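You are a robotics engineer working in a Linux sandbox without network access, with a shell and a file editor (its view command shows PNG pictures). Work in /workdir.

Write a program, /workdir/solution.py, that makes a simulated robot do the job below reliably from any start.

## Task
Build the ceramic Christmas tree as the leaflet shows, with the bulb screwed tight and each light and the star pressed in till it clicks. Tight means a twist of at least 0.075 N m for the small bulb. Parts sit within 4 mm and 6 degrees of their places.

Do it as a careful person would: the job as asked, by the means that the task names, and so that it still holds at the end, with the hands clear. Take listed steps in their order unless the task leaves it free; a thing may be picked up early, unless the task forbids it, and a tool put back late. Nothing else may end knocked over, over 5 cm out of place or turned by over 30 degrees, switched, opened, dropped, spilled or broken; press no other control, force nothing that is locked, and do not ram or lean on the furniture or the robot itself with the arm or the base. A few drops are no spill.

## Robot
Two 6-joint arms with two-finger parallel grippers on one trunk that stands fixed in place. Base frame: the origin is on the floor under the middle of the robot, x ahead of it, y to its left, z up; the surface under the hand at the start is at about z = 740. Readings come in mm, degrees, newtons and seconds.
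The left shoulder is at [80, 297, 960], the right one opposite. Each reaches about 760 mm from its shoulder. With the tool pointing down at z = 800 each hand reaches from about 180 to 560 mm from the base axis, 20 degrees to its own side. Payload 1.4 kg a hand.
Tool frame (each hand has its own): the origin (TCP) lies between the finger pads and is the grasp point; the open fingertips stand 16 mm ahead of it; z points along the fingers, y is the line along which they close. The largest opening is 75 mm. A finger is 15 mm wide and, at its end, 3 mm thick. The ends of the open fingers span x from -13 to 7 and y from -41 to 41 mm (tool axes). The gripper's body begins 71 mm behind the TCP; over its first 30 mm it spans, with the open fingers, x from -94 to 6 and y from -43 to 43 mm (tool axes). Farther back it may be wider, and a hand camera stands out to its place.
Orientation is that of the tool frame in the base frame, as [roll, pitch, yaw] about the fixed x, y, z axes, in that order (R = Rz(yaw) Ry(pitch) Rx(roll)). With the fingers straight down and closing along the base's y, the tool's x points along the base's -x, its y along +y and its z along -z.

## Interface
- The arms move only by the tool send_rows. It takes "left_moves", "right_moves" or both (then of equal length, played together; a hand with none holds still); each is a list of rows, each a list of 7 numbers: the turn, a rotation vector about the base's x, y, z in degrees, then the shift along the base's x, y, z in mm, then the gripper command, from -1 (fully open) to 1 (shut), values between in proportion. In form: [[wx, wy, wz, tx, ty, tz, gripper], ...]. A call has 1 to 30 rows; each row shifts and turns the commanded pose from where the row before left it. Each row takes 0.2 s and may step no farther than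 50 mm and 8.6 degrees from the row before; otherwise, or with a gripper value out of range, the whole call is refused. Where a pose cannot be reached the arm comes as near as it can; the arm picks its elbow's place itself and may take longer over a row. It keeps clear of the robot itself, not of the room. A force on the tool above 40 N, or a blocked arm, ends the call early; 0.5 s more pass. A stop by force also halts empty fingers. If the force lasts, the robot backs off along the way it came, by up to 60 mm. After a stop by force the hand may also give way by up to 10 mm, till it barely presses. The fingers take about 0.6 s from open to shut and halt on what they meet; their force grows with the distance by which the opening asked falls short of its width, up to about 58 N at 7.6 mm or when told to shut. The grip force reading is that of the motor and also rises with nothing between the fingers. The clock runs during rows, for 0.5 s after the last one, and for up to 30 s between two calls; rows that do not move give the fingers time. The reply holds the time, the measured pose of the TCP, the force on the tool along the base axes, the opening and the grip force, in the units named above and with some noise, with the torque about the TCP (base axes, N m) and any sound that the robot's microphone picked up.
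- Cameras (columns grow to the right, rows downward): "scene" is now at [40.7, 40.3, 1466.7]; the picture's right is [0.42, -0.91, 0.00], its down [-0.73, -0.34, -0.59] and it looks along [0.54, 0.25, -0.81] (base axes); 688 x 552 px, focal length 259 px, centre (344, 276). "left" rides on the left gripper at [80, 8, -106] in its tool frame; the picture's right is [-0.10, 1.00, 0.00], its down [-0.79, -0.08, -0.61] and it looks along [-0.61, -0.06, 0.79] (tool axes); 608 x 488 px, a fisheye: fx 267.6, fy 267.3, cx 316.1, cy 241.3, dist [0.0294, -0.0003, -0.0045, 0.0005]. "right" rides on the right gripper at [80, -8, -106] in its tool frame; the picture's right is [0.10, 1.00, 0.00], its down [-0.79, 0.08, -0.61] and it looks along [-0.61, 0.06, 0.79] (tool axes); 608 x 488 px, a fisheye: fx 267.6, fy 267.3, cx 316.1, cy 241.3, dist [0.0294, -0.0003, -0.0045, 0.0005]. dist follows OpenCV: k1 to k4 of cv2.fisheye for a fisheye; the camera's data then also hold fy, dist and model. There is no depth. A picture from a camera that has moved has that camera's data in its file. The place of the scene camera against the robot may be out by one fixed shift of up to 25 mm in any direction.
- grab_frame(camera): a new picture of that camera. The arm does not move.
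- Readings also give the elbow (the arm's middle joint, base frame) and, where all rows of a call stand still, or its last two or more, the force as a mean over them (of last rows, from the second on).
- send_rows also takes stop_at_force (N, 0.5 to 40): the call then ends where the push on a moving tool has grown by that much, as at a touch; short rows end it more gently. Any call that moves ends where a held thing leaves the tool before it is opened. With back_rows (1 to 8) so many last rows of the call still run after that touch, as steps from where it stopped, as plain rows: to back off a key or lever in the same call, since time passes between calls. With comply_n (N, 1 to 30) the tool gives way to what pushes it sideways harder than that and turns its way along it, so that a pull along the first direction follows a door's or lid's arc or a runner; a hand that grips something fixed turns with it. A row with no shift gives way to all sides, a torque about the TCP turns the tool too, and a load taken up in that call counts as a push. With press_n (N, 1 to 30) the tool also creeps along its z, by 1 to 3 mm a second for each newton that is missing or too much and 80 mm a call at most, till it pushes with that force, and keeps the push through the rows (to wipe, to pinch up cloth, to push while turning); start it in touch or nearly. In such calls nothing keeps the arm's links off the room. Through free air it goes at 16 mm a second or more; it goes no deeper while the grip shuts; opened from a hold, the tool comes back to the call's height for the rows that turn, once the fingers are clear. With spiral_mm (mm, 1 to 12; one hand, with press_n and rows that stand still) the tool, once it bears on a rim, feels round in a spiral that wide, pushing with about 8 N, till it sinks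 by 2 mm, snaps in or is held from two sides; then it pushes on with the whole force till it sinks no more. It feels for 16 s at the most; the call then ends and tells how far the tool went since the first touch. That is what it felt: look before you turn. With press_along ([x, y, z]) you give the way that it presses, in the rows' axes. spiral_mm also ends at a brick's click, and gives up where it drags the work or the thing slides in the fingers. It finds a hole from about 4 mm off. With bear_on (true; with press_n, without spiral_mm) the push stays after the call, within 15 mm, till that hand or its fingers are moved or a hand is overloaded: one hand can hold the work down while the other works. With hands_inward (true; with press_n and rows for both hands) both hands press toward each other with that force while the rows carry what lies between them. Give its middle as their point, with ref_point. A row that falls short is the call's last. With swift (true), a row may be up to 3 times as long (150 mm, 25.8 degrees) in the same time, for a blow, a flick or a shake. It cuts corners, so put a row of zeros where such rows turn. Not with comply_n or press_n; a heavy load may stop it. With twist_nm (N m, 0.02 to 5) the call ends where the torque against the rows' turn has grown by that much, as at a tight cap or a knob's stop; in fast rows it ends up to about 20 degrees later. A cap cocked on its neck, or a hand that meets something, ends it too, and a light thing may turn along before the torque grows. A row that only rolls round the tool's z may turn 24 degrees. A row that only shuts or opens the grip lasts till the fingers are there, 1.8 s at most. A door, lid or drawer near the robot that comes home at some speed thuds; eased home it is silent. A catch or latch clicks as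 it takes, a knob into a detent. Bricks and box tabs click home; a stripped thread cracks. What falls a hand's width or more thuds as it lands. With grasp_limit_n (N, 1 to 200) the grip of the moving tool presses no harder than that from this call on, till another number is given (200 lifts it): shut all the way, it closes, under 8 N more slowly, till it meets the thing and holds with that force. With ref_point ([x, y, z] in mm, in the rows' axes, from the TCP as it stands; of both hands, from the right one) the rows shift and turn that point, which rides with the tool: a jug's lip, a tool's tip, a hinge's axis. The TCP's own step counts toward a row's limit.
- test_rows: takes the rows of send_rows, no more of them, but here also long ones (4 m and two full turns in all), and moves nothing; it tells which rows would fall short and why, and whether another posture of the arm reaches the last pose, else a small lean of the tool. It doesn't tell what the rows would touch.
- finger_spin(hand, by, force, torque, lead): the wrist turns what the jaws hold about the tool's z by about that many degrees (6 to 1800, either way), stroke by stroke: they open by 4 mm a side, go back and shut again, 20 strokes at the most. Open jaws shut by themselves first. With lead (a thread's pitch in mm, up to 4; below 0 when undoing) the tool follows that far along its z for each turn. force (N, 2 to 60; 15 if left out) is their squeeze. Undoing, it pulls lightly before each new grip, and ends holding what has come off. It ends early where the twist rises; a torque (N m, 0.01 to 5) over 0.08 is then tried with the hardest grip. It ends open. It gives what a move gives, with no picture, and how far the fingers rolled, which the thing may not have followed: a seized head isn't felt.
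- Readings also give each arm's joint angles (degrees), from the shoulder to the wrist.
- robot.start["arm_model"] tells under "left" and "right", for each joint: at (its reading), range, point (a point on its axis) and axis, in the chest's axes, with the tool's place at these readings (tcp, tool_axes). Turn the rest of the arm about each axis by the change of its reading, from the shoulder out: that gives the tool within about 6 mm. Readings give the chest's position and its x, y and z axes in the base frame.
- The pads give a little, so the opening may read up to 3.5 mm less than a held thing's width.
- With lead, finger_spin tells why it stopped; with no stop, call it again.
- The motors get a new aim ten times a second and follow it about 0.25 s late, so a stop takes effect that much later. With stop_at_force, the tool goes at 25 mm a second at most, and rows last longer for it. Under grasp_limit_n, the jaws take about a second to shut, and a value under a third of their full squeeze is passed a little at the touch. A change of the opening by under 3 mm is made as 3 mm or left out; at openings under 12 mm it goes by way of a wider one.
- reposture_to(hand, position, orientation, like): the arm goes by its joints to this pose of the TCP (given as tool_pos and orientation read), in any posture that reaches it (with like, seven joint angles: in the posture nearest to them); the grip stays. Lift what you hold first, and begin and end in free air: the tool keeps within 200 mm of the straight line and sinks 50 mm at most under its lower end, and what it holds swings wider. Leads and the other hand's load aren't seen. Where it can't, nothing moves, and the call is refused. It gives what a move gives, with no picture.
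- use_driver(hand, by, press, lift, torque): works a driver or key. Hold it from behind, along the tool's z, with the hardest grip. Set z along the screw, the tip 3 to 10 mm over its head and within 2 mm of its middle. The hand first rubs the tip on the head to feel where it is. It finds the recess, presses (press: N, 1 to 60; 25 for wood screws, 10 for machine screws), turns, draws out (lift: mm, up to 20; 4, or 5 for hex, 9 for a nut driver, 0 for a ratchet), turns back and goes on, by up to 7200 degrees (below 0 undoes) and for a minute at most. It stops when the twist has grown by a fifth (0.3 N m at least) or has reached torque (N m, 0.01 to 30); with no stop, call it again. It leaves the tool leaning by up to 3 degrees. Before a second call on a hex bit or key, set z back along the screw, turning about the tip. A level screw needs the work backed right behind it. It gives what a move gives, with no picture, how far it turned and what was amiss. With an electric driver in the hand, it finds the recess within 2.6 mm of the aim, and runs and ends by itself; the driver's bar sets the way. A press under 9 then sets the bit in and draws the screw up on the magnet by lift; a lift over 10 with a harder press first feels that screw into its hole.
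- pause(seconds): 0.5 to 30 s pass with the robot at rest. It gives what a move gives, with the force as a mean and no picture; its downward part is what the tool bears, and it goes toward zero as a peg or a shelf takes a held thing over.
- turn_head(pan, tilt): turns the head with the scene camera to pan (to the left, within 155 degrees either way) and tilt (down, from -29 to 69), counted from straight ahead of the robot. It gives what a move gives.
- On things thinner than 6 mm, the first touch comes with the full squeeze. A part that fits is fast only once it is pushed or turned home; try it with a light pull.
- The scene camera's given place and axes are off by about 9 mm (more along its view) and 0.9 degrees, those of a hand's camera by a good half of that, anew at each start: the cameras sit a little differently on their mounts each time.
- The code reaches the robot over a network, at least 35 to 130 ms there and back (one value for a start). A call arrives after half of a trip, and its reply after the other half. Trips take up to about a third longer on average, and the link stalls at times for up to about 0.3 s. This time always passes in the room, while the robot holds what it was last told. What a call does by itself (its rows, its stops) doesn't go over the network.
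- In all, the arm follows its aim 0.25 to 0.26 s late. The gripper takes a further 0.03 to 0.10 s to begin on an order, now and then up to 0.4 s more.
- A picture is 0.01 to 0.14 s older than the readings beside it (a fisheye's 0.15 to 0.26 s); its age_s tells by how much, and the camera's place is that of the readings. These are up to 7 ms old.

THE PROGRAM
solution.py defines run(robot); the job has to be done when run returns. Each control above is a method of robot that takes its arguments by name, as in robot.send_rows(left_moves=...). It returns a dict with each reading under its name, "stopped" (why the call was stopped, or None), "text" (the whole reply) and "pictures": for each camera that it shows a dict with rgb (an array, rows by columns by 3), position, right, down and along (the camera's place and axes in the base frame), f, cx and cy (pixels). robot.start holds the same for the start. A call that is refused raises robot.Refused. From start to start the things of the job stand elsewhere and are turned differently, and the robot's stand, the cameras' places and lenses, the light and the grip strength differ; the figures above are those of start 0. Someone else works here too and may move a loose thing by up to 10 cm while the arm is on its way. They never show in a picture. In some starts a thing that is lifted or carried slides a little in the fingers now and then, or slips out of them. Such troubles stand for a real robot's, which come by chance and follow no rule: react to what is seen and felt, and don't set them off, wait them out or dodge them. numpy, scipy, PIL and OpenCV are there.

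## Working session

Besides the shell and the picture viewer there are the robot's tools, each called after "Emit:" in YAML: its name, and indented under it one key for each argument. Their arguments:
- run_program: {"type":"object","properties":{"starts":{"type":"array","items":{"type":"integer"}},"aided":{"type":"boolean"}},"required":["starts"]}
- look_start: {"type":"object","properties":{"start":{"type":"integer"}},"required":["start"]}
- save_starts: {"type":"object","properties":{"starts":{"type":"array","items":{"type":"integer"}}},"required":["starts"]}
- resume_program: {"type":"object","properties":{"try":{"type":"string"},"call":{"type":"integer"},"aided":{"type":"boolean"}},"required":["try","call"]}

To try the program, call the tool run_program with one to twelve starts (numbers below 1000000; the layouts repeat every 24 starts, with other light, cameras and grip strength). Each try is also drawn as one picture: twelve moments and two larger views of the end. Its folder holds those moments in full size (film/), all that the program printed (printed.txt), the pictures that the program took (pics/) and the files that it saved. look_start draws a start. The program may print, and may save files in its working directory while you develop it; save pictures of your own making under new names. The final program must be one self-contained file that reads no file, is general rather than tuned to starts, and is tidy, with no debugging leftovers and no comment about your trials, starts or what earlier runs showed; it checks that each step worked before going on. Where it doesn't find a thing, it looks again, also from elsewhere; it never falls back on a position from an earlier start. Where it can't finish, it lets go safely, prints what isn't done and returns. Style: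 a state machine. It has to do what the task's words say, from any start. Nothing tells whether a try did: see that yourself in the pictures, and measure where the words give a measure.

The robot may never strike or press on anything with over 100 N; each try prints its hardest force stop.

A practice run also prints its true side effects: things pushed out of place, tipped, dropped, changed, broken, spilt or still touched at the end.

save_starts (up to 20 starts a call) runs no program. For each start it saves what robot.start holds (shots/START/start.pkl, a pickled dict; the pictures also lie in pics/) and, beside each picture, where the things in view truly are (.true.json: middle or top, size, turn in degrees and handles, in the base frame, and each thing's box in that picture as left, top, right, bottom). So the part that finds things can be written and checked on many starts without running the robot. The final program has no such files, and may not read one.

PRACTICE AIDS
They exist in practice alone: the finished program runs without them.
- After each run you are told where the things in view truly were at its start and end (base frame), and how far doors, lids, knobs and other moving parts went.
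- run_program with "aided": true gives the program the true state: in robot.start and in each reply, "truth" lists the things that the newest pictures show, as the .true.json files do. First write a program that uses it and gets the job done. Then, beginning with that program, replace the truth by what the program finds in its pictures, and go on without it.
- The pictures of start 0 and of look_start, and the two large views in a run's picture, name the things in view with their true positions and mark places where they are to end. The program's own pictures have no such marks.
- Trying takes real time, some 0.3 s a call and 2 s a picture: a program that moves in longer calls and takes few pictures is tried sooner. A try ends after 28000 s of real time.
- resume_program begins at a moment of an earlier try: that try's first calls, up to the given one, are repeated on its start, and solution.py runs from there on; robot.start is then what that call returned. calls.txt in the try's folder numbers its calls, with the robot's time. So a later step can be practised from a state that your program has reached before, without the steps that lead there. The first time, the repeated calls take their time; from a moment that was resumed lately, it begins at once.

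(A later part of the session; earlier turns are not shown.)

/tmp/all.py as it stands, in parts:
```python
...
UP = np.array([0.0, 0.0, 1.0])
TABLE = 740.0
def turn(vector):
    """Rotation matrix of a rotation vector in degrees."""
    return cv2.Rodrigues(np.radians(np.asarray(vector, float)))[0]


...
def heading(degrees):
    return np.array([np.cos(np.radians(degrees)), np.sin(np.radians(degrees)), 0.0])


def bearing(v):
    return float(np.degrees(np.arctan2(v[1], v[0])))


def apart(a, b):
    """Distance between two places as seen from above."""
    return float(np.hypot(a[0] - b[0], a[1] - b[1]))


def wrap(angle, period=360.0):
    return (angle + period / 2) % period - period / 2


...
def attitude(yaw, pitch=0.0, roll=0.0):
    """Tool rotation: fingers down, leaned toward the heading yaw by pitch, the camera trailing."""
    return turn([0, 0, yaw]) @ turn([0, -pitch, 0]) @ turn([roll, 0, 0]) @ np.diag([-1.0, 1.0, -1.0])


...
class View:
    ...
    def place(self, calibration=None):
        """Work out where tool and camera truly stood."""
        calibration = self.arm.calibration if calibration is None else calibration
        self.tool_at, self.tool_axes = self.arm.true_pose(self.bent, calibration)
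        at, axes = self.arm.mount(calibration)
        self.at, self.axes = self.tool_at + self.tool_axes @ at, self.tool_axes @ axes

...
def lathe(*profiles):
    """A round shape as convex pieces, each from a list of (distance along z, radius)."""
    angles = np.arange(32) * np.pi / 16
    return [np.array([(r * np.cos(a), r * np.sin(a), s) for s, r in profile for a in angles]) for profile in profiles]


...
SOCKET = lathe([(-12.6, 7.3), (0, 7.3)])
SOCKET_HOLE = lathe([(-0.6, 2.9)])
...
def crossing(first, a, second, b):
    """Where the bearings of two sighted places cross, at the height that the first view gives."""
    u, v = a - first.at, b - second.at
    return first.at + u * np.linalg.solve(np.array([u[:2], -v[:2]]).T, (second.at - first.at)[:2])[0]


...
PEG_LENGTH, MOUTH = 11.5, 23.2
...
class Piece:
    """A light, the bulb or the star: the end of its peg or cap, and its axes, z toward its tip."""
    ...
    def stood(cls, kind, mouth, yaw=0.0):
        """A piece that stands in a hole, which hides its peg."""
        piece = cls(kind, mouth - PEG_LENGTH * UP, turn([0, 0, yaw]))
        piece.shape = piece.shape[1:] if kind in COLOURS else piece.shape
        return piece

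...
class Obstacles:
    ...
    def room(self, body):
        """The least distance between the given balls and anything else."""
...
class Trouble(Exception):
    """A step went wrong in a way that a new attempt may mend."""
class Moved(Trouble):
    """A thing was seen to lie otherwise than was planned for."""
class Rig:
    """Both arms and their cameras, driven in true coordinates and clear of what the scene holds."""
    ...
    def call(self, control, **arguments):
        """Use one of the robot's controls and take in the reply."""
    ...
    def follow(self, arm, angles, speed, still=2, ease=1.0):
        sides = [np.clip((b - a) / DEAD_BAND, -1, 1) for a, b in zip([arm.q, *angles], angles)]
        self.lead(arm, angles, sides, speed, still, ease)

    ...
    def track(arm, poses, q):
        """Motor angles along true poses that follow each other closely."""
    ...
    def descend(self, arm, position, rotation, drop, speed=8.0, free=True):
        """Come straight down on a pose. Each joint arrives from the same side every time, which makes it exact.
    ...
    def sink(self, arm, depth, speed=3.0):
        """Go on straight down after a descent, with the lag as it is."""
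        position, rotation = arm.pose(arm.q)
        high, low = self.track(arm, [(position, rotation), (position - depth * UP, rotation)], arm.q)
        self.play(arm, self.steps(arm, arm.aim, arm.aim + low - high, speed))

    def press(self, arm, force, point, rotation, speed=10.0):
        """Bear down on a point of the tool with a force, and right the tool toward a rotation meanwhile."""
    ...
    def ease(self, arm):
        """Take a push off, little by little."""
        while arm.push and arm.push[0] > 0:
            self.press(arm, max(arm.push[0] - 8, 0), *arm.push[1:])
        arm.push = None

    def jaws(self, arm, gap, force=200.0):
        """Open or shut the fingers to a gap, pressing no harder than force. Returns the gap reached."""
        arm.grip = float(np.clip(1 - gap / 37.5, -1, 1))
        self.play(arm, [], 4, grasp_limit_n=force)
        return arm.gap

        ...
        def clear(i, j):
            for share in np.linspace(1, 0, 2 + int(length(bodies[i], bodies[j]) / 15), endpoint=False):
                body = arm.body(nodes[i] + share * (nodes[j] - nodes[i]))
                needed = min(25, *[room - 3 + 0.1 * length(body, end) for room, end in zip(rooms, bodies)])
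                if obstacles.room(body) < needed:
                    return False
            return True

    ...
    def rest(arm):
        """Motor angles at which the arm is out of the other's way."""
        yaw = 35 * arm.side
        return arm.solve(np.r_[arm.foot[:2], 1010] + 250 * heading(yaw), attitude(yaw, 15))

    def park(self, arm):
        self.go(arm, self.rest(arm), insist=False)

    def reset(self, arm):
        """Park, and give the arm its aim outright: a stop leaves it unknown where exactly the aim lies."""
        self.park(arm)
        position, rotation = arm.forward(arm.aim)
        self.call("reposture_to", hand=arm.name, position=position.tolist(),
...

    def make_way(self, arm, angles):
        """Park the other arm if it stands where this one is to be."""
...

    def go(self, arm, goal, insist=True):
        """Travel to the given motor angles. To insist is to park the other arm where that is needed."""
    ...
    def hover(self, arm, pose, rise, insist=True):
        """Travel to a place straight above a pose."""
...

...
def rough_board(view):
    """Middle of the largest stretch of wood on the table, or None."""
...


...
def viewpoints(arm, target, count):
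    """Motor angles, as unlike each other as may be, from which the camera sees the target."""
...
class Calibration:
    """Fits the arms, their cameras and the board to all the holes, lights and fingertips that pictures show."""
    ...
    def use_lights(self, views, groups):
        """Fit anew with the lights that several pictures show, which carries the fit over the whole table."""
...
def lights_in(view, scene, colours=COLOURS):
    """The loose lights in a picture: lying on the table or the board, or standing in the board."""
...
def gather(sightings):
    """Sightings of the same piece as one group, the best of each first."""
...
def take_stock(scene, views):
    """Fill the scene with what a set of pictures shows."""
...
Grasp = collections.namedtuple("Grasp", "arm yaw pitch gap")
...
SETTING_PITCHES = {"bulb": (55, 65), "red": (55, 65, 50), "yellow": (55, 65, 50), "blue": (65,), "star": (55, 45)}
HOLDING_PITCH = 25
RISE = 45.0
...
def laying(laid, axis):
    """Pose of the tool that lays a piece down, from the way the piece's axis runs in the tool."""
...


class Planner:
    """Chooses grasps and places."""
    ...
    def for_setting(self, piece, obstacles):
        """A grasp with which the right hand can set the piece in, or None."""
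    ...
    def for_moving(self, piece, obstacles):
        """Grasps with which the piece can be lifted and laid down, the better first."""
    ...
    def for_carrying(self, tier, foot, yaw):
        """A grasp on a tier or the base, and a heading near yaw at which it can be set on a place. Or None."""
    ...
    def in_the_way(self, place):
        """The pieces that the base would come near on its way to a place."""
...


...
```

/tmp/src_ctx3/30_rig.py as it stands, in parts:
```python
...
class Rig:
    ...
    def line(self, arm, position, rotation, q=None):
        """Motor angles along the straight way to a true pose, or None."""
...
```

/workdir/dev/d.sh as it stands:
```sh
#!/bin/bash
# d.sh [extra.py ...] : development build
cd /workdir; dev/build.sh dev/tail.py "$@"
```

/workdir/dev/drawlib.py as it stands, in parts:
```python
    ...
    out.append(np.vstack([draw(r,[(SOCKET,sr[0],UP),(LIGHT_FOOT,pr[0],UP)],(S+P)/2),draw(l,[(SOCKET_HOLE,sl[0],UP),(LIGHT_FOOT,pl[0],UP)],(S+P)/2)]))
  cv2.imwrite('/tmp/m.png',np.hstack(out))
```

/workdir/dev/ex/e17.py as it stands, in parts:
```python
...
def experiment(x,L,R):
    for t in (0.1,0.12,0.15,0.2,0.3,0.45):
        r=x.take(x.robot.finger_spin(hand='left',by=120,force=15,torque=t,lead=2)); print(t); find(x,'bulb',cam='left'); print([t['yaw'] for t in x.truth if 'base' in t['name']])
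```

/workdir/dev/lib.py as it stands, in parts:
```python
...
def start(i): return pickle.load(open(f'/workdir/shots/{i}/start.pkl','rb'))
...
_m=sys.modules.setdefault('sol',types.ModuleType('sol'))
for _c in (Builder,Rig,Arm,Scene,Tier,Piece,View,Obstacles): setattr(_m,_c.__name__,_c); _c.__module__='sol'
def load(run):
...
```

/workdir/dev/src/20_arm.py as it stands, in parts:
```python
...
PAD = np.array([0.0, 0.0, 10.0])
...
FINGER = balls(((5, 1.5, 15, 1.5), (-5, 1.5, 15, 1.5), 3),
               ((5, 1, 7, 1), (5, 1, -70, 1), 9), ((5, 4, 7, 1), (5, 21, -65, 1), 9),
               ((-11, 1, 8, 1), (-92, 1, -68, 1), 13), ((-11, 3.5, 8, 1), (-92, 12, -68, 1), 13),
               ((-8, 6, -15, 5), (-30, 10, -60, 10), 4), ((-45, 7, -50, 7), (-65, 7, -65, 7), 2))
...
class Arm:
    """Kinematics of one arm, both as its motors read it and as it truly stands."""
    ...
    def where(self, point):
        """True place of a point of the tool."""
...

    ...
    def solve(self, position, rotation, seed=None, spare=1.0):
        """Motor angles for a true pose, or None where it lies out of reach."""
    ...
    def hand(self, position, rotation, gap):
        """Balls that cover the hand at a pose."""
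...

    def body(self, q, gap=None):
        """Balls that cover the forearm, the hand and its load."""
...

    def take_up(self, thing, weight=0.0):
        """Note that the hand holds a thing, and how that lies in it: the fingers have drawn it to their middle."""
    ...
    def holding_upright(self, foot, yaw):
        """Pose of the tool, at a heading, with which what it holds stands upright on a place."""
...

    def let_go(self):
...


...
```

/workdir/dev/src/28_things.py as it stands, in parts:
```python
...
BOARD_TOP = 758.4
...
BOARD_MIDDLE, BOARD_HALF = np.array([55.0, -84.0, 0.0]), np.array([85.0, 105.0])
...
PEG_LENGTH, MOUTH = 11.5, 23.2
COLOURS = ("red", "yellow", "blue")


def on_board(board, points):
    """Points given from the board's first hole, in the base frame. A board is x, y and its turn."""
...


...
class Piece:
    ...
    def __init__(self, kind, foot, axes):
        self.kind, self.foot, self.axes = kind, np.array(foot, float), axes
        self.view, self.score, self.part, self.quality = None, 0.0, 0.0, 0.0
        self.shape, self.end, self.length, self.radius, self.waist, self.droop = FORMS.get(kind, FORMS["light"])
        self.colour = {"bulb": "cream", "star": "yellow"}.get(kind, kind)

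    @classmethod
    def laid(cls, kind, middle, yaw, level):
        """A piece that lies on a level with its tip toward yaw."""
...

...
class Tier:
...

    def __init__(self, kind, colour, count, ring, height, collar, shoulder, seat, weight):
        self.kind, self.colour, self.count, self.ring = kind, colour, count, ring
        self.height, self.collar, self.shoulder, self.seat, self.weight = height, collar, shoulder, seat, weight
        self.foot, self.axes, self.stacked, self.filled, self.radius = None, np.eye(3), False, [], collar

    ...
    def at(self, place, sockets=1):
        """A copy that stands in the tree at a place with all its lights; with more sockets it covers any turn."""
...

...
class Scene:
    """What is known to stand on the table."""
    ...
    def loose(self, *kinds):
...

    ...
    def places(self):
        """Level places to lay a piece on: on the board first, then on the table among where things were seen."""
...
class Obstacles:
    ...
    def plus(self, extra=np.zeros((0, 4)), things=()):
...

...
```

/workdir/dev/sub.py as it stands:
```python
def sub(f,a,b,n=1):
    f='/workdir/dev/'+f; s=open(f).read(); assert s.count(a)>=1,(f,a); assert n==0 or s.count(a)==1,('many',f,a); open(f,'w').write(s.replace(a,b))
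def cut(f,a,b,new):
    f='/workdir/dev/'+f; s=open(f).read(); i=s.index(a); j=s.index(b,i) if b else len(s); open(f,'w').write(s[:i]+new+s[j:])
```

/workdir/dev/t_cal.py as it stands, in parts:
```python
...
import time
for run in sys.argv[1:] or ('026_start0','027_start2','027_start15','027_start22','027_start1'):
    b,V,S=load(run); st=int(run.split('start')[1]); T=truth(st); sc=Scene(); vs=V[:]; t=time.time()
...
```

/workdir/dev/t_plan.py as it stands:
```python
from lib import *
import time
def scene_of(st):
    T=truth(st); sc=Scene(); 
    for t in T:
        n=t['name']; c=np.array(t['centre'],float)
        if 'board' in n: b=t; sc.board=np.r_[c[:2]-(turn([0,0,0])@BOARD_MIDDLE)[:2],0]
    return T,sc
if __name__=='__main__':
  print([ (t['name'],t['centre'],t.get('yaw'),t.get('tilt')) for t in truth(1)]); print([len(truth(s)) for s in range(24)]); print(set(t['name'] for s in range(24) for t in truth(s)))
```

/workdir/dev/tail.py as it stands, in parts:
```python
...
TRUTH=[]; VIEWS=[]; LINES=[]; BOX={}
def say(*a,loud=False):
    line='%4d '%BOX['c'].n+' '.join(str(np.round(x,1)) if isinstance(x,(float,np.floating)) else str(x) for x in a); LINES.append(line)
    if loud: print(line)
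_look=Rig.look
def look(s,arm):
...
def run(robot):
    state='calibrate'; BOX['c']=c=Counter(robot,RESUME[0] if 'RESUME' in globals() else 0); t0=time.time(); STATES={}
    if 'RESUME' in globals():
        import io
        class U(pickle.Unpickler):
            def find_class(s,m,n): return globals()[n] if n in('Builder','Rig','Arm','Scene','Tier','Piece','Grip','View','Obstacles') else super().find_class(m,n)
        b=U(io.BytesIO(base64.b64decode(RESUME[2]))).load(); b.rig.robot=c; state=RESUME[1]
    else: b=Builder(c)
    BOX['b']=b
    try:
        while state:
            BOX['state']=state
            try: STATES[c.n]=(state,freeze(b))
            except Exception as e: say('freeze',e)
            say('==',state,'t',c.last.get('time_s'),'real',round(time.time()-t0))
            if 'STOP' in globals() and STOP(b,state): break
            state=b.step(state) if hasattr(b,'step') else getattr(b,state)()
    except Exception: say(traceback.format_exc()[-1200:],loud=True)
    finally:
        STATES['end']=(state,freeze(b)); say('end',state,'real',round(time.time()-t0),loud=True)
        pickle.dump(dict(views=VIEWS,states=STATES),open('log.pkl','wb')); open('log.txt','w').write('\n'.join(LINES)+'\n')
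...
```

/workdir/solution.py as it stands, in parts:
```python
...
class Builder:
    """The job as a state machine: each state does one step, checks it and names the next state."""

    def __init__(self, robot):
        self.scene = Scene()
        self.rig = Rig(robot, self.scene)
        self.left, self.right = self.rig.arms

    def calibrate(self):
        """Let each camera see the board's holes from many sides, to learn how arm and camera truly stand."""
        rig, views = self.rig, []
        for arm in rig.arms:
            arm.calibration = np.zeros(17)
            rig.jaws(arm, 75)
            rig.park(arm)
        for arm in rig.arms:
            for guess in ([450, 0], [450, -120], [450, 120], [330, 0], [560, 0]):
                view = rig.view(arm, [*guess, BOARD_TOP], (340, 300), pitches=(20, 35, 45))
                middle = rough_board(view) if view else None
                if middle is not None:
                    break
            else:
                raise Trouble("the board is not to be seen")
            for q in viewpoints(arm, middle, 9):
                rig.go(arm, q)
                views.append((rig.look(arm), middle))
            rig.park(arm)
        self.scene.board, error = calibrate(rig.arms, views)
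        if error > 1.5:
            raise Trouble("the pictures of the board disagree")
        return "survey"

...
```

```bash
cd /workdir/dev; rm t_plan.py; cat > src/58_hands.py <<'E'


# ---------------------------------------------------------------- handling

# What the two cameras aim at: the colour and shape for the setting hand's camera, then for the watching one.
SOCKET_MARKS = (("white", SOCKET), ("dark", SOCKET_HOLE))
BRASS_MARKS = (("gold", lathe([(-3, 10.8), (0, 10.8)])), ("gold", lathe([(-12, 10.8), (0, 10.8)])))
STEM_MARKS = (("green", lathe([(-14, 8.0), (0, 8.0)])),) * 2


class Hands:
    """Taking, putting, turning and pressing things, each with its check."""

    def __init__(self, rig, scene):
        self.rig, self.scene, self.left, self.right = rig, scene, rig.left, rig.right

    def take(self, thing, grasp):
        """Look at a thing from just above it, come down and shut the fingers on it."""
        rig, arm, yaw = self.rig, grasp.arm, grasp.yaw
        pose = thing.grasp(yaw, grasp.pitch)
        rig.make_way(arm, rig.track(arm, [pose], arm.home))
        if arm.gap < max(grasp.gap, 50) - 3:
            rig.jaws(arm, max(grasp.gap, 50))
        rig.hover(arm, pose, RISE)
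        was = copy.copy(thing)
        if not find_again(rig.look(arm), self.scene, thing):
            raise Trouble(f"the {thing.name} is not where it was")
        if isinstance(thing, Piece):
            turned = wrap(thing.yaw - was.yaw, 360 if thing.lying else 180)
            if abs(turned) > 15 or thing.lying != was.lying:
                raise Moved(f"the {thing.name} lies otherwise")
            yaw += turned
        if apart(thing.middle, was.middle) > 12:
            raise Moved(f"the {thing.name} lies elsewhere")
        if arm.gap > grasp.gap + 3:
            rig.jaws(arm, grasp.gap)
        rig.descend(arm, *thing.grasp(yaw, grasp.pitch), 30, 10, free=isinstance(thing, Tier))
        rig.jaws(arm, 0, 30 if thing.kind == "bulb" else 200)
        self.check_grip(arm, thing)
        arm.take_up(thing)

    @staticmethod
    def check_grip(arm, thing):
        if not 2 * thing.radius - 5 < arm.gap < 2 * thing.radius + 4:
            raise Trouble(f"the {thing.name} is not well in the fingers")

    def lift(self, arm, by=RISE):
        arm.weight = arm.held.weight
        self.rig.shift(arm, by * UP)
        self.check_grip(arm, arm.held)

    def release(self, arm, gap, back=0.0):
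        """Take any push off, open the fingers and draw them away."""
        arm.push = arm.push or (arm.weight and (0.0, PAD, arm.pose()[1]))
        self.rig.ease(arm)
        self.rig.jaws(arm, gap)
        arm.let_go()
        self.rig.shift(arm, 30 * UP - back * arm.pose()[1][:, 2], 15)

    def lay(self, arm, laid, gap):
        """Lay the held piece down."""
        piece, pose = arm.held, laying(laid, arm.held_axes[:, 2])
        self.rig.hover(arm, pose, RISE)
        self.check_grip(arm, piece)
        self.rig.descend(arm, *pose, 30, 10, free=False)
        piece.foot, piece.axes, piece.shape = laid.foot, laid.axes, laid.shape
        self.release(arm, gap)

    def move(self, piece, grasp, laid):
        self.take(piece, grasp)
        self.lift(grasp.arm)
        self.lay(grasp.arm, laid, grasp.gap)

    def stand(self, foot, yaw, rise):
        """Set the held tier or base on a place. Returns how much higher than expected it has come to rest."""
        rig, arm, tier = self.rig, self.left, self.left.held
        pose = arm.holding_upright(foot, yaw)
        rig.hover(arm, pose, rise)
        self.check_grip(arm, tier)
        rig.descend(arm, pose[0] + 18 * UP, pose[1], rise - 18, 10)
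        rig.descend(arm, *arm.holding_upright(foot, yaw), 18, 5, free=False)
        arm.weight = 0.0
        rig.press(arm, 1, PAD, pose[1])
        rig.press(arm, 3, PAD, pose[1])
        tier.foot, tier.axes = np.array(foot), turn([0, 0, bearing(arm.pose()[1] @ arm.held_axes[:, 0])])
        rig.ease(arm)
        return arm.where(arm.held_at)[2] - foot[2]

    def swing(self, tier, socket, station):
        """Take a stacked tier by its collar and turn it till a socket points to the station."""
        rig, arm = self.rig, self.left

        def due():
            return wrap(station - tier.yaw - 360 * socket / tier.count)

        yaw = station + 90 - np.clip(due(), -40, 90) * (due() > 0) - np.clip(due(), -95, 0)
        self.take(tier, Grasp(arm, yaw, HOLDING_PITCH, min(75, 2 * tier.radius + 35)))
        by, middle = np.clip(due(), -100, 50), tier.middle
        poses = [tier.grasp(yaw + by * share, HOLDING_PITCH) for share in np.linspace(0, 1, 3 + int(abs(by) / 10))]
        angles = rig.track(arm, [(position + 2 * UP, rotation) for position, rotation in poses], arm.q)
        rig.make_way(arm, angles[::2])
        if abs(by) > 1:
            arm.weight = tier.weight
            rig.follow(arm, angles, 20, 2, 1.5)
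            arm.weight = 0.0
            tier.axes = turn([0, 0, bearing(arm.pose()[1] @ arm.held_axes[:, 0])])
        return poses[-1][1]

    def offset(self, mouth, marks):
        """From the end of the piece in the right hand to the mouth below it, as both cameras see it."""
        arm, piece = self.right, self.right.held
        views = self.rig.look(arm), self.rig.look(self.left)
        end, axes = arm.where(arm.held_at), arm.pose()[1] @ arm.held_axes
        ends = [sight(view, piece.end_colour, piece.end, end, 10, axes) for view in views]
        mouths = [sight(view, colour, shape, mouth, 10) for view, (colour, shape) in zip(views, marks)]
        if min(part for _, part in ends + mouths) < 0.45:
            raise Trouble(f"the {piece.name} and its place are not seen well enough")
        end, mouth = (crossing(views[0], a[0], views[1], b[0]) for a, b in (ends, mouths))
        return mouth - end, mouth

    def insert(self, mouth, yaw, marks, depth):
        """Bring the piece in the right hand exactly over a mouth and sink it in. Returns the tool's rotation."""
        rig, arm, piece = self.rig, self.right, self.right.held
        goal = mouth + 11 * UP
        rig.hover(arm, arm.holding_upright(goal, yaw), 15, insist=False)
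        self.check_grip(arm, piece)
        for attempt in range(7):
            pose = arm.holding_upright(goal, yaw)
            rig.descend(arm, *pose, 14)
            miss, mouth = self.offset(mouth, marks)
            if attempt and np.hypot(*miss[:2]) < 0.4 + 0.05 * attempt and -9 < miss[2] < -1:
                break
            goal = arm.where(arm.held_at) + miss + 5 * UP
        else:
            raise Trouble(f"the {piece.name} does not come to rest over its place")
        rig.clicked = False
        rig.sink(arm, depth - miss[2])
        return pose[1]

    def click(self, rotation):
        """Press the piece in the right hand home, ever harder till it is heard to click."""
        for force in (3, 5, 8, 11, 14, 17, 20, 23, 26):
            self.rig.press(self.right, force, self.right.held_at, rotation)
            if self.rig.clicked:
                return
        raise Trouble(f"the {self.right.held.name} does not click")

    def watch(self, mouth, station):
        """Bring the left camera to where it sees a mouth from the side."""
        rig, arm = self.rig, self.left
        rig.jaws(arm, 15)
        rotation = attitude(station + 90, 35)
        rig.hover(arm, (mouth - 105 * rotation[:, 2], rotation), 0)
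E
cat > src/60_builder.py <<'E'


# ---------------------------------------------------------------- the job

class Builder:
    """The job as a state machine: each state does one step, checks it and names the next state."""

    def __init__(self, robot):
        self.scene = Scene()
        self.rig = Rig(robot, self.scene)
        self.left, self.right = self.rig.arms
        self.hands, self.planner = Hands(self.rig, self.scene), Planner(self.scene, self.left, self.right)
        self.site, self.station, self.tight, self.surveys, self.troubles = None, None, False, 0, []

    def step(self, state):
        """Run one state. Trouble leads to recovery, and too much of it to giving up."""
        try:
            following = getattr(self, state)()
        except Trouble as trouble:
            print(f"{state}: {trouble}")
            self.troubles.append(state)
            if state == "give_up":
                return None
            if len(self.troubles) > 10:
                return "give_up"
            return "choose" if isinstance(trouble, Moved) else "recover"
        if state in ("set_bulb", "stack", "light", "star"):
            self.troubles = []
        return following

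    @property
    def tier(self):
        """The topmost tier of the tree so far, or the base."""
        return [self.scene.base, *[tier for tier in self.scene.tiers if tier.stacked]][-1]

    def fitted(self, kind):
        return any(piece.kind == kind for piece in self.scene.fitted)

    def calibrate(self):
        """Let each camera see the board's holes from many sides, to learn how arm and camera truly stand."""
        rig, views, middle = self.rig, [], {}
        for arm in rig.arms:
            arm.calibration = np.zeros(17)
            rig.jaws(arm, 75)
            rig.park(arm)
        for arm in rig.arms:
            for guess in ([450, 0], [450, -120], [450, 120], [330, 0], [560, 0]):
                view = rig.view(arm, [*guess, BOARD_TOP], (340, 300), pitches=(20, 35, 45))
                middle[arm] = rough_board(view) if view else None
                if middle[arm] is not None:
                    break
            else:
                raise Trouble("the board is not to be seen")
            for q in viewpoints(arm, middle[arm], 9):
                rig.go(arm, q)
                views.append(rig.look(arm))
            rig.park(arm)
        calibration = Calibration(rig.arms, views, middle)
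        overview = self.overview()
        self.scene.board = calibration.board
        views += overview
        calibration.use_lights(views, gather([light for view in views for light in lights_in(view, self.scene)]))
        self.scene.board = calibration.board
        take_stock(self.scene, overview)
        return "choose"

    def overview(self):
        """Pictures of the whole table, each time from other places."""
        rig, views = self.rig, []
        shift = np.array([(0, 0), (-40, 70), (40, -70), (-70, -40)][self.surveys % 4])
        self.surveys += 1
        for arm, row in ((self.right, (-250, 0)), (self.left, (230, 480, 700))):
            views += [rig.view(arm, [*(shift + (350, y)), TABLE], (330, 290, 400), pitches=(10, 20, 30)) for y in row]
            views += [rig.view(arm, [*(shift + (620, y)), TABLE], (330, 360), pitches=(25, 35, 45)) for y in row[::-1]]
            rig.park(arm)
        return [view for view in views if view]

    def survey(self):
        take_stock(self.scene, self.overview())
        return "choose"

    def choose(self):
        """The next step of the leaflet."""
        tier = self.tier
        if tier.foot is None:
            raise Trouble("the base is not to be seen")
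        if tier is self.scene.base:
            if self.site is None or apart(self.site, tier.foot) > 15:
                return "prepare"
            if not self.tight:
                return "tighten" if self.fitted("bulb") else "set_bulb"
        if len(tier.filled) < tier.count:
            return "light"
        if tier is not self.scene.tiers[-1]:
            return "stack"
        return "inspect" if self.fitted("star") else "star"

    def prepare(self):
        """Get the base to where both arms can work on it, and the pieces out of the tree's shadow."""
        scene, planner, hands = self.scene, self.planner, self.hands
        choice = planner.site()
        if choice is None:
            raise Trouble("there is no place for the tree that both arms reach")
        site, self.station = choice
        for piece in scene.loose("bulb", *COLOURS):
            count = COLOURS.index(piece.kind) + 1 if piece.kind in COLOURS else 0
            later = [tier.at(site, 3) for tier in scene.tiers[:count]]
            obstacles = scene.obstacles(piece).plus(things=later)
            if piece in planner.in_the_way(site) or not (
                    planner.for_setting(piece, obstacles) or any(planner.for_moving(piece, obstacles))):
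                detour = planner.detour(piece, [tier.at(site, 3) for tier in scene.tiers])
                if detour:
                    hands.move(piece, *detour)
                    return "prepare"
        if apart(site, scene.base.foot) > 1:
            carry = planner.for_carrying(scene.base, site, bearing(site - self.left.foot))
            if carry is None or planner.in_the_way(site):
                raise Trouble("the base cannot be brought nearer")
            hands.take(scene.base, carry[0])
            hands.lift(self.left, 25)
            hands.stand(site, carry[1], 25)
            hands.release(self.left, 75)
        self.site = site
        return "choose"

    def fetch(self, kind):
        """Get a piece of a kind into the right hand, so that it can be set in; by way of a better place if need be."""
        planner, pieces = self.planner, self.scene.loose(kind)
        if not pieces:
            raise Trouble(f"no loose {NAMES[kind]} is to be seen")
        for _ in range(2):
            for piece in pieces:
                grasp = planner.for_setting(piece, self.scene.obstacles(piece))
                if grasp:
                    self.hands.take(piece, grasp)
                    self.hands.lift(self.right)
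                    return piece
            for piece in pieces:
                detour = planner.detour(piece)
                if detour:
                    self.hands.move(piece, *detour)
                    break
        raise Trouble(f"no {NAMES[kind]} lies so that it can be taken")

    def fix(self, piece, mouth):
        """Note that a piece now stands in the tree."""
        piece.foot, piece.axes = mouth - PEG_LENGTH * UP, turn([0, 0, self.station])
        self.scene.pieces.remove(piece)
        self.scene.fitted.append(piece)

    def set_bulb(self):
        """Stand the bulb in its socket."""
        hands, base = self.hands, self.scene.base
        bulb = self.fetch("bulb")
        hands.watch(base.foot + base.height * UP, self.station)
        if not find_again(self.rig.look(self.left), self.scene, base):
            raise Trouble("the base is not where it was")
        mouth = base.foot + base.height * UP
        rotation = hands.insert(mouth, self.station + 180, BRASS_MARKS, 3)
        for force in (2, 3):
            self.rig.press(self.right, force, self.right.held_at, rotation)
        self.fix(bulb, mouth + 8 * UP)
        hands.release(self.right, 40, 40)
        return "tighten"

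    def tighten(self):
        """Screw the bulb in from above, till the twist stops the wrist three times in a row."""
        rig, arm, base = self.rig, self.left, self.scene.base
        rotation = attitude(bearing(base.foot - arm.foot))
        rig.make_way(arm, rig.track(arm, [(base.foot + 80 * UP, rotation)], arm.home))
        rig.jaws(arm, 50)
        rig.hover(arm, (base.foot + 80 * UP, rotation), 40)
        if not find_again(rig.look(arm), self.scene, base):
            raise Trouble("the base is not where it was")
        rig.descend(arm, base.foot + 80 * UP, rotation, 35)
        if not 16 < rig.jaws(arm, 0, 15) < 25:
            self.scene.fitted.clear()
            raise Trouble("the bulb does not stand in its socket")
        stops = 0
        for _ in range(8):
            reply = rig.call("finger_spin", hand=arm.name, by=720, force=15, torque=0.1 + 0.01 * stops, lead=2)
            stops = stops + 1 if "twist" in (reply["stopped"] or "") else 0
            if stops == 3:
                break
        arm.aim = arm.q.copy()
        rig.jaws(arm, 50)
        rig.shift(arm, 45 * UP)
        rig.reset(arm)
        if stops < 3:
            raise Trouble("the bulb does not come tight")
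        self.tight = True
        return "choose"

    def stack(self):
        """Set the next tier on the tree."""
        rig, hands, arm, below = self.rig, self.hands, self.left, self.tier
        tier = next(tier for tier in self.scene.tiers if not tier.stacked)
        if tier.foot is None:
            raise Trouble(f"the {tier.name} is not to be seen")
        carry = self.planner.for_carrying(tier, np.r_[below.foot[:2], tier.seat], self.station + 110)
        if carry is None:
            raise Trouble(f"the {tier.name} cannot be reached")
        grasp, yaw = carry
        rig.jaws(arm, 75)
        rig.hover(arm, tier.at(below.foot).grasp(yaw, grasp.pitch), 15)
        if not find_again(rig.look(arm), self.scene, below):
            raise Trouble(f"the {below.name} is not where it was")
        hands.take(tier, grasp)
        hands.lift(arm)
        high = hands.stand(below.foot + (tier.seat - below.level) * UP, yaw, 75)
        if high > 6:
            raise Trouble(f"the {tier.name} does not go down on its seat")
        tier.stacked = True
        hands.release(arm, 75)
        return "choose"

    def light(self):
        """The left hand turns the next socket to the station and holds the tier down, the right presses a light in."""
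        rig, hands, tier = self.rig, self.hands, self.tier
        light = self.fetch(tier.colour)
        socket = min(set(range(tier.count)) - set(tier.filled),
                     key=lambda k: (tier.yaw + 360 * k / tier.count - self.station + 25) % 360)
        rotation = hands.swing(tier, socket, self.station)
        for force in (7, 14, 20):
            rig.press(self.left, force, PAD, rotation)
        mouth = tier.foot + tier.axes @ tier.mouths()[socket]
        hands.click(hands.insert(mouth, self.station + 180, SOCKET_MARKS, 5))
        tier.filled.append(socket)
        self.scene.pieces.remove(light)
        hands.release(self.right, 26, 25)
        hands.release(self.left, min(75, 2 * tier.radius + 35))
        return "choose"

    def star(self):
        """Press the star into the top, its plane along the line of the sockets."""
        hands, tier = self.hands, self.tier
        star = self.fetch("star")
        mouth = tier.foot + tier.height * UP
        hands.watch(mouth, self.station)
        hands.click(hands.insert(mouth, self.station + 180, STEM_MARKS, 5))
        self.fix(star, mouth)
        hands.release(self.right, 30, 30)
        return "choose"

    def inspect(self):
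        for arm in self.rig.arms:
            self.rig.park(arm)
        print("The tree is built.")

    def recover(self):
        raise RuntimeError("recover")

    def give_up(self):
        print("gave up")


def run(robot):
    builder, state = Builder(robot), "calibrate"
    while state:
        state = builder.step(state)
E
python3 - <<'E'
from sub import *
f='src/28_things.py'
sub(f,'''COLOURS = ("red", "yellow", "blue")
''','''COLOURS = ("red", "yellow", "blue")
NAMES = {"bulb": "bulb", "star": "star", **{colour: colour + " light" for colour in COLOURS}}
''')
sub(f,'''        self.colour = {"bulb": "cream", "star": "yellow"}.get(kind, kind)
''','''        self.colour, self.end_colour = {"bulb": ("cream", "gold"), "star": ("yellow",) * 2}.get(kind, (kind,) * 2)
        self.name, self.weight = NAMES[kind], 0.0
''')
sub(f,'self.kind, self.colour, self.count, self.ring = kind, colour, count, ring','self.kind, self.name, self.colour, self.count, self.ring = "tier", name, colour, count, ring')
sub(f,'def __init__(self, kind, colour, count, ring','def __init__(self, name, colour, count, ring')
f='tail.py'
sub(f,"'Piece','Grip','View','Obstacles')","'Piece','Grasp','View','Obstacles','Hands','Planner')")
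sub(f,"for _c in (Builder,Rig,Arm,Scene,Tier,Piece,View,Obstacles):","""View.__getstate__=lambda s:{k:v for k,v in s.__dict__.items() if k!='rgb'}
def trace(cls,name,fmt):
    f=getattr(cls,name)
    def g(*a,**k):
        r=f(*a,**k); say('  '+name,fmt(r,*a,**k)); return r
    setattr(cls,name,g)
def near_truth(word,at,n=1):
    c=sorted([t for t in TRUTH if word in t['name']],key=lambda t:np.linalg.norm(np.array(t['centre'])-at))[:n]
    return [(t['centre'],t['yaw'],t['tilt'],t['foot_top_z']) for t in c]
trace(Rig,'jaws',lambda r,s,a,g,*x:'%s %g -> %.1f F %s'%(a.name[0],g,r,a.force))
trace(Rig,'descend',lambda r,s,a,p,R,*x,**k:'%s at %s err %s F %s'%(a.name[0],p,a.pose()[0]-p,a.force))
trace(Rig,'press',lambda r,s,a,f,p,*x:'%s %g at %s F %s'%(a.name[0],f,a.where(p),a.force))
trace(Rig,'sink',lambda r,s,a,d,*x:'%s %.1f at %s F %s'%(a.name[0],d,a.where(a.held_at),a.force))
trace(Rig,'reset',lambda r,s,a:'%s %s'%(a.name[0],a.aim-a.q))
trace(Hands,'stand',lambda r,s,f,*x:'%s high %.1f'%(f,r))
_sight=sight
def sight(v,c,sh,o,*a):
    r=_sight(v,c,sh,o,*a); BOX.setdefault('s',[]).append('%s %s %.2f'%(c[0],r[0]-o,r[1])); return r
def _off(r,s,m,k):
    t=' | '.join(BOX.pop('s')); return 'miss %s mouth %s  %s'%(r[0].round(2),r[1],t)
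trace(Hands,'offset',_off)
_fa=find_again
def find_again(v,sc,t):
    a,y=t.middle,t.yaw; r=_fa(v,sc,t); say('  again',t.name,r,t.middle,'d',t.middle-a,'yaw',t.yaw,round(t.yaw-y,1),near_truth(t.name.split()[0],t.middle)); return r
_take=Hands.take
def take(s,t,g): say(' take',t.name,t.middle,g.arm.name,round(g.yaw),g.pitch,g.gap); return _take(s,t,g)
Hands.take=take
import builtins
def print(*a): builtins.print(*a); LINES.append('!!!! '+' '.join(map(str,a)))
for _c in (Builder,Rig,Arm,Scene,Tier,Piece,View,Obstacles,Hands,Planner):""")
sub(f,"if loud: print(line)","if loud: builtins.print(line)")
sub('lib.py',"(Builder,Rig,Arm,Scene,Tier,Piece,View,Obstacles)","(Builder,Rig,Arm,Scene,Tier,Piece,View,Obstacles,Hands,Planner)")
E
cat > resume.py <<'E'
# resume.py run call [stop-expression] : dev build that resumes at the last state boundary at or before call
import sys,glob,pickle,base64,subprocess
d=sorted(glob.glob(f'/workdir/runs/{sys.argv[1]}*'),key=len)[0]; S=pickle.load(open(d+'/log.pkl','rb'))['states']
n=max(k for k in S if k!='end' and k<=int(sys.argv[2]))
open('/tmp/res.py','w').write(f'RESUME=({n},{S[n][0]!r},{base64.b64encode(S[n][1])!r})\n'+(f'def STOP(b,state): return {sys.argv[3]}\n' if len(sys.argv)>3 else ''))
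subprocess.run(['/workdir/dev/d.sh','/tmp/res.py']); print(d,n,S[n][0])
E
cat > t_p.py <<'E'
from lib import *
import time
for run in sys.argv[1:] or ('026_start0','027_start2','027_start15','027_start22','027_start1'):
    b,V,S=load(run); sc=Scene(); vs=V[:]
    mid=on_board(b.scene.board,BOARD_MIDDLE); cv=[v for v in vs if v.e['state']=='calibrate']; sv=[v for v in vs if v.e['state']=='survey']
    fn=f'/tmp/scene_{run}.pkl'
    if not os.path.exists(fn):
        for a in b.rig.arms: a.calibration=np.zeros(17); a.push=None
        for v in vs: v.place()
        c=Calibration(b.rig.arms,[v for i,v in enumerate(cv) if i%10],{a:mid for a in b.rig.arms}); sc.board=c.board
        for v in vs: v.place()
        c.use_lights(vs,gather([l for v in vs for l in lights_in(v,sc)])); sc.board=c.board
        take_stock(sc,sv)
        for p in sc.pieces: p.view=None
        pickle.dump((sc,b.left,b.right),open(fn,'wb'))
    sc,L,R=pickle.load(open(fn,'rb')); P=Planner(sc,L,R); t=time.time()
    site,station=P.site(); print(run,len(sc.pieces),'base',sc.base.foot,'site',site-sc.base.foot,round(station),round(station-bearing(R.foot-site)),len(P.in_the_way(site)),'%.1fs'%(time.time()-t))
    out=[]
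    for p in sc.pieces:
        n=COLOURS.index(p.kind)+1 if p.kind in COLOURS else 3*(p.kind=='star'); later=[x.at(site,3) for x in sc.tiers[:n]]; ob=sc.obstacles(p).plus(things=later); t=time.time()
        g=P.for_setting(p,ob)
        if g: out.append('%s%s:set%d/%d'%(p.kind[:2],'^'*(not p.lying),g.pitch,g.gap)); continue
        m=any(P.for_moving(p,ob)); d=P.detour(p,later)
        out.append('%s%s:%s%s(%.0fs)'%(p.kind[:2],'^'*(not p.lying),'' if m else 'PRE ',d and '%s%d/%d>%d'%(d[0].arm.name[0],d[0].pitch,d[0].gap,d[1].middle[2]),time.time()-t))
    print('  ',*out)
    for x in sc.tiers:
        c=P.for_carrying(x,np.r_[site[:2],x.seat],station+110); print('  ',x.name,x.foot,c and (round(c[0].yaw),c[0].pitch,round(c[1]-station-110)),end=';'); x.foot=np.r_[site[:2],x.seat]; x.stacked=True
    print()
E
python3 t_p.py
```

```text
026_start0 17 base [478.13 237.47 740.  ] site [-36. -12.   0.] -126 0 1 6.4s
   st^:set55/28 bu:set-25/34 bl:r10/28>764(0s) re:r10/28>764(0s) ye:PRE l10/28>764(0s) re:l35/28>764(0s) ye:l10/28>764(0s) ye:PRE l25/28>764(0s) ye:l25/28>764(0s) re:set-35/28 re:PRE l10/28>764(0s) bl:PRE l10/28>764(0s) ye:r10/28>764(0s) re:set-25/28 re:r35/28>764(0s) bl:l10/28>764(0s) bl:PRE None(0s)
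   large tier [451.53 436.73 739.36] (19, 20, 0);   middle tier [341.77 665.17 740.15] (52, 20, 0);   small tier [618.21 636.43 737.85] (31, 50, 0);
027_start2 18 base [598.48 212.64 740.  ] site [-120.  -24.    0.] -141 -10 3 5.3s
   st^:set55/28 bu:r10/40>769(0s) bl:r10/28>764(0s) ye:r25/28>764(0s) re:r10/28>764(0s) ye:l10/28>764(0s) re:r45/28>764(1s) re:set-25/28 ye:l10/21>764(0s) bl:l10/28>764(0s) re:PRE l10/28>764(0s) bl:PRE l10/28>764(0s) ye:PRE None(1s) bl:set-25/28 re:l10/28>764(0s) re:r10/28>764(0s) ye:PRE l10/28>764(0s) ye:PRE None(0s)
   large tier [573.41 466.68 737.79] (18, 20, 0);   middle tier [381.92 620.01 736.69] (45, 20, 0);   small tier [703.39 723.12 736.08] None;
027_start15 17 base [542.1  152.09 740.  ] site [-48.  24.   0.] -142 -10 2 0.5s
   st^:set55/28 bu:set-25/40 bl:PRE l25/28>764(0s) re:r10/28>764(0s) ye:PRE l10/28>745(1s) bl:r45/28>764(0s) ye:set-35/28 re:r10/28>764(0s) re:l10/21>745(1s) bl:PRE None(1s) ye:PRE l10/28>745(1s) ye:l10/28>745(0s) re:PRE l10/28>745(1s) ye:PRE None(1s) re:r10/28>764(0s) bl:PRE None(0s) re:PRE None(0s)
   large tier [473.91 374.96 736.63] (10, 20, 0);   middle tier [468.79 572.07 736.63] (34, 20, 0);   small tier [652.53 648.32 734.6 ] (30, 50, 0);
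027_start22 17 base [534.   328.19 740.  ] site [-132.  -84.    0.] -122 0 5 11.3s
   st^:r50/28>761(1s) bu:l10/40>769(0s) bl:r10/28>764(0s) re:l10/28>764(0s) re:r10/28>764(0s) ye^:set55/28 ye:l25/28>764(0s) ye:PRE l10/28>764(0s) bl:r10/28>764(0s) bl:r35/28>764(0s) re:PRE l10/28>764(0s) re:l10/28>764(0s) bl:l35/28>764(0s) ye:PRE l10/28>764(0s) re:PRE l10/28>764(0s) ye:l10/28>764(0s) re:PRE None(1s)
   large tier [595.01 530.37 740.01] (23, 30, 0);   middle tier [436.39 792.85 741.77] (53, 40, 0);   small tier [609.79 795.65 740.89] (42, 70, 0);
027_start1 17 base [460.12 255.77 740.  ] site [-12. -48.   0.] -127 0 1 8.4s
   st^:set55/28 bu:l10/40>769(0s) bl:r10/28>764(0s) re:PRE l10/28>764(0s) re:PRE l10/28>764(0s) re:l25/28>764(0s) bl:r35/28>764(0s) ye:l10/28>764(0s) ye^:set55/28 ye:l45/28>764(0s) re:r10/28>764(0s) re:l10/28>764(0s) bl:l10/28>764(0s) ye:l-10/28>764(1s) bl:r10/28>764(0s) re:PRE None(0s) ye:set-25/28
   large tier [574.16 453.35 739.14] (17, 20, 0);   middle tier [371.24 667.44 740.11] (50, 20, 0);   small tier [623.44 646.9  738.01] (32, 50, 0);
```

```bash
cd /workdir/dev; cat > t_p2.py <<'E'
from lib import *
def why(arm,pose,gap,ob,rise=45):
    p,R=pose; h=arm.hand(p+4*UP,R,gap); h[2*len(FINGER):,3]+=7; low=arm.solve(p,R,spare=4); high=None if low is None else arm.solve(p+rise*UP,R,low,spare=4)
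    return round(ob.room(h),1), low is not None, high is not None and (round(ob.room(arm.body(high,gap))),round(ob.room(arm.body(low)[-6:])))
def plot(sc,L,R,site=None,k=.6):
    im=np.full((int(750*k),int(1400*k),3),230,np.uint8); f=lambda p:(int((950-p[1])*k),int((900-p[0])*k))
    for t in [sc.base,*sc.tiers]:
        if t.foot is not None: cv2.circle(im,f(t.foot),int((t.ring+(7 if t.count else -6))*k),(0,120,0) if t.count else (120,120,120),2)
    if site is not None: cv2.circle(im,f(site),int(96*k),(255,0,255),1)
    for top,yaw,half in sc.obstacles().boxes: cv2.polylines(im,[np.array([f(top+turn([0,0,yaw])@[half[0]*i,half[1]*j,0]) for i,j in((1,1),(1,-1),(-1,-1),(-1,1))])],True,(0,80,160))
    for i,p in enumerate(sc.pieces):
        c=dict(red=(0,0,255),yellow=(0,190,220),blue=(255,0,0),bulb=(90,90,90),star=(0,140,255))[p.kind]
        cv2.line(im,f(p.foot),f(p.foot+p.length*p.axes[:,2]),c,4); cv2.circle(im,f(p.foot),2,(0,0,0),-1); cv2.putText(im,str(i),f(p.middle+[-20,-10,0]),0,.35,(0,0,0))
    return im
if __name__=='__main__':
  ims=[]
  for run in ('026_start0','027_start2','027_start15','027_start22'):
    sc,L,R=pickle.load(open(f'/tmp/scene_{run}.pkl','rb')); ims.append(plot(sc,L,R)); 
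    if run=='026_start0':
      place=sc.base.foot; ob=sc.obstacles(sc.base,*[p for p in sc.pieces if p.kind!='star']); station=bearing(R.foot-place)
      print(why(L,(np.r_[place[:2],820],attitude(bearing(place-L.foot))),60,ob))
      for tier in sc.tiers:
        ghost,mouth=tier.at(place),np.r_[place[:2],tier.seat+MOUTH]+tier.ring*heading(station)
        print([why(L,ghost.grasp(station+90+t,25),60,ob) for t in(0,360/tier.count)],[why(R,Piece.stood(tier.colour,mouth).grasp(station+180,p),60,ob) for p in SETTING_PITCHES[tier.colour][:2]])
      print(why(R,Piece.stood('star',ghost.foot+ghost.height*UP).grasp(station+180,55),60,ob))
  cv2.imwrite('/tmp/m.png',np.vstack([np.hstack(ims[:2]),np.hstack(ims[2:])]))
E
python3 t_p2.py
```

```text
(np.float64(67.5), True, (100, 111))
[(np.float64(89.6), True, (124, 212)), (np.float64(97.9), True, (131, 216))] [(np.float64(35.2), True, (83, 134)), (np.float64(10.4), True, (58, 109))]
[(np.float64(127.0), True, (133, 229)), (np.float64(130.3), True, (133, 226))] [(np.float64(93.2), True, (141, 167)), (np.float64(68.4), True, (116, 143))]
[(np.float64(137.7), True, (152, 236)), (np.float64(136.6), True, (151, 229))] [(np.float64(120.6), True, (169, 175))]
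(np.float64(167.2), False, False)
```

View /tmp/m.png

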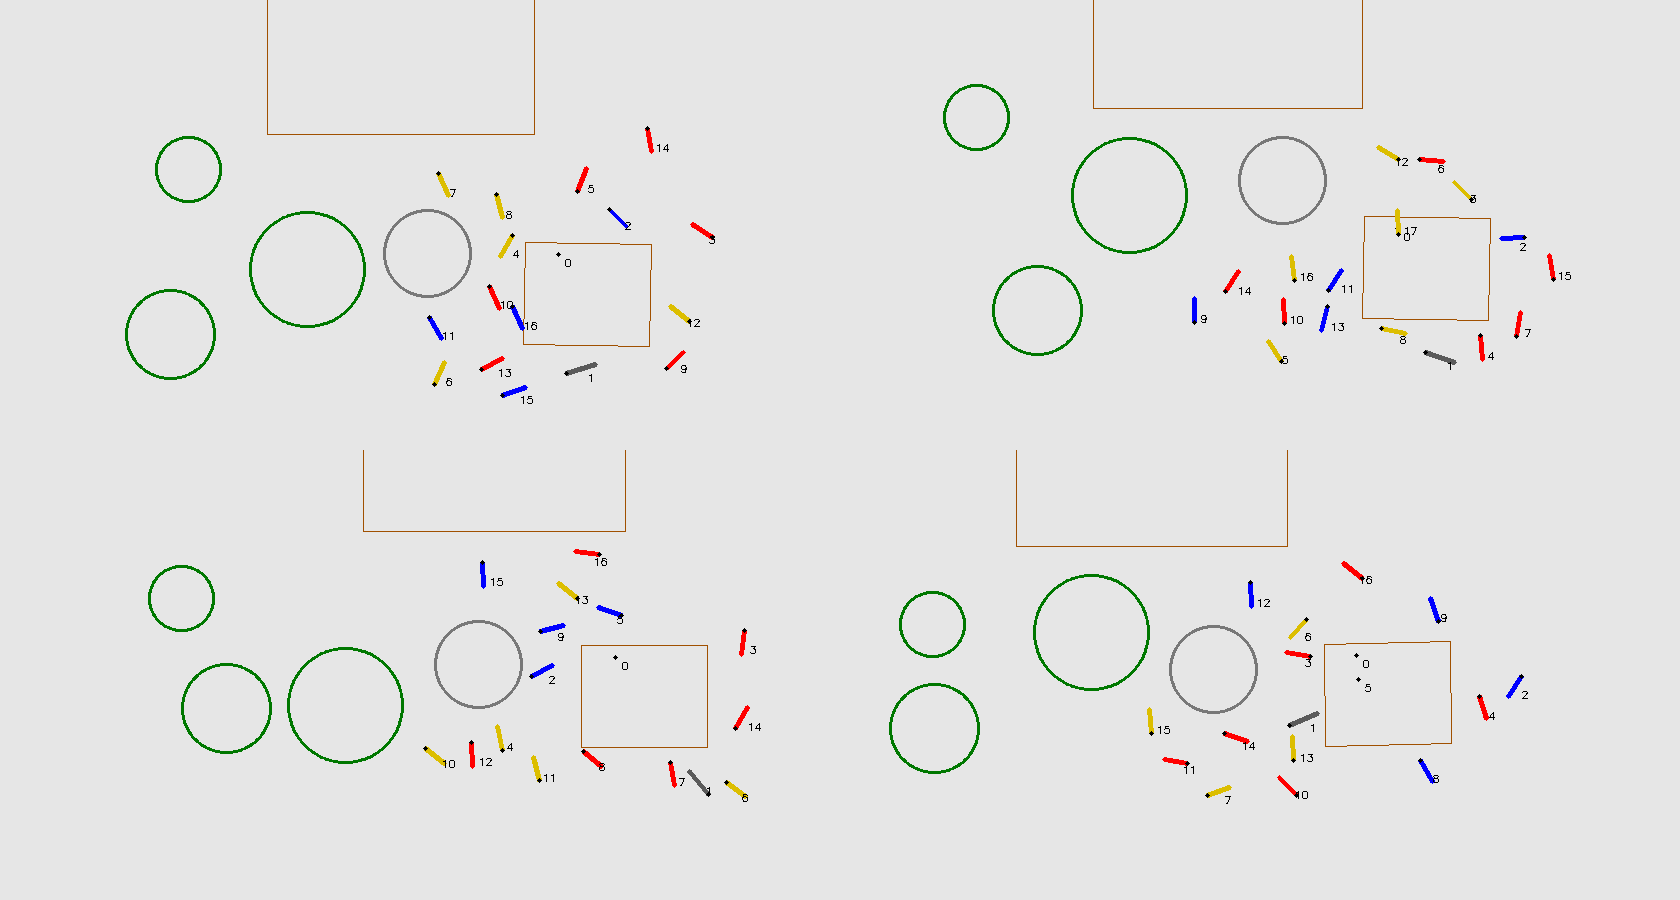

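```bash
cd /workdir/dev; cat > /tmp/t.py <<'E'
from lib import *
L,R=[Arm(n,start(0)) for n in('left','right')]; print(R.limits.T, R.points, R.tcp)
for P in (45,50,55,60,65):
    out=[]
    for rise in (28,45):
        d=500
        while True:
            p,A=Piece.stood('star',np.r_[R.foot[:2]+d*heading(53)[:2],967]).grasp(53,P)
            q=R.solve(p+rise*UP,A,spare=3)
            if q is None: break
            d+=3; ql=q
        out.append((d,ql.round()))
    print(P,out)
for P,roll,off in ((45,0,0),(50,0,0),(45,0,30),(45,0,50),(45,20,30),(45,20,50),(45,30,50),(40,30,70),(30,30,90),(45,30,90),(0,30,90)):
    d=400
    while True:
        A=attitude(30+off,P,-roll); tip=np.r_[R.foot[:2]+d*heading(30)[:2],745]; q=R.solve(tip-A@[6,0,16]+20*UP,A,spare=3)
        if q is None: break
        d+=3; ql=q
    print(P,roll,off,d,ql.round(),'cam',(A@[74,-8,-122])[2].round(),(A@[0,0,1]).round(2))
E
PYTHONPATH=. python3 /tmp/t.py
```

```text
Traceback (most recent call last):
  File "/tmp/t.py", line 1, in <module>
    from lib import *
  File "/workdir/dev/lib.py", line 2, in <module>
    exec(compile(''.join(open(f).read() for f in sorted(glob.glob('/workdir/dev/src/*.py'))),'/tmp/all.py','exec'))
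    ~~~~^^^^^^^^^^^^^^^^^^^^^^^^^^^^^^^^^^^^^^^^^^^^^^^^^^^^^^^^^^^^^^^^^^^^^^^^^^^^^^^^^^^^^^^^^^^^^^^^^^^^^^^^^^^
  File "/tmp/all.py", line 6, in <module>
    import cv2
ModuleNotFoundError: No module named 'cv2'
```

```bash
cd /workdir/dev; cp /tmp/t.py t.py; python3 t.py
```

```text
[[-148.  -88.    2.  -88.    2. -118.]
 [ 173.  118.  175.   88.  178.  118.]] [[  60.  -300.   919.1]
 [  79.3 -305.3  960. ]
 [ 107.  -313.  1222.4]
 [ 349.6 -380.4 1207. ]
 [ 387.  -390.9 1132.6]
 [ 348.5 -380.5 1097.7]] [ 303.  -380.8  967.2]
45 [(608, array([53., 54., 23., 58., 90.,  0.])), (599, array([53., 56., 14., 64., 90.,  0.]))]
50 [(635, array([53., 58., 17., 53., 90.,  0.])), (623, array([53., 53., 24., 53., 90.,  0.]))]
55 [(659, array([53., 59., 20., 45., 90.,  0.])), (650, array([53., 57., 18., 48., 90.,  0.]))]
60 [(683, array([53., 63., 15., 41., 90.,  0.])), (674, array([53., 59., 18., 41., 90.,  0.]))]
65 [(704, array([53., 63., 19., 32., 90.,  0.])), (695, array([53., 59., 23., 32., 90.,  0.]))]
45 0 0 685 [30. 87. 14. 33. 90.  0.] cam 34.0 [ 0.61  0.35 -0.71]
50 0 0 703 [30. 86. 18. 24. 90.  0.] cam 22.0 [ 0.66  0.38 -0.64]
45 0 30 664 [ 25.  83.  20.  36.  66. -26.] cam 34.0 [ 0.35  0.61 -0.71]
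45 0 50 628 [ 23.  82.  21.  48.  53. -48.] cam 34.0 [ 0.12  0.7  -0.71]
45 20 30 700 [ 31.  88.  14.  28.  89. -20.] cam 31.0 [ 0.63  0.4  -0.66]
45 20 50 694 [ 28.  86.  17.  30.  71. -36.] cam 31.0 [ 0.45  0.59 -0.66]
45 30 50 715 [ 30.  86.  22.  20.  81. -33.] cam 25.0 [ 0.6   0.52 -0.61]
40 30 70 697 [ 27.  87.  17.  31.  67. -52.] cam 36.0 [ 0.4   0.64 -0.66]
30 30 90 667 [ 26.  83.  21.  43.  62. -77.] cam 58.0 [ 0.22  0.62 -0.75]
45 30 90 667 [ 22.  88.  14.  43.  47. -71.] cam 25.0 [ 0.13  0.78 -0.61]
0 30 90 664 [ 35.  84.  18.  47.  93. -86.] cam 110.0 [ 0.43  0.25 -0.87]
```

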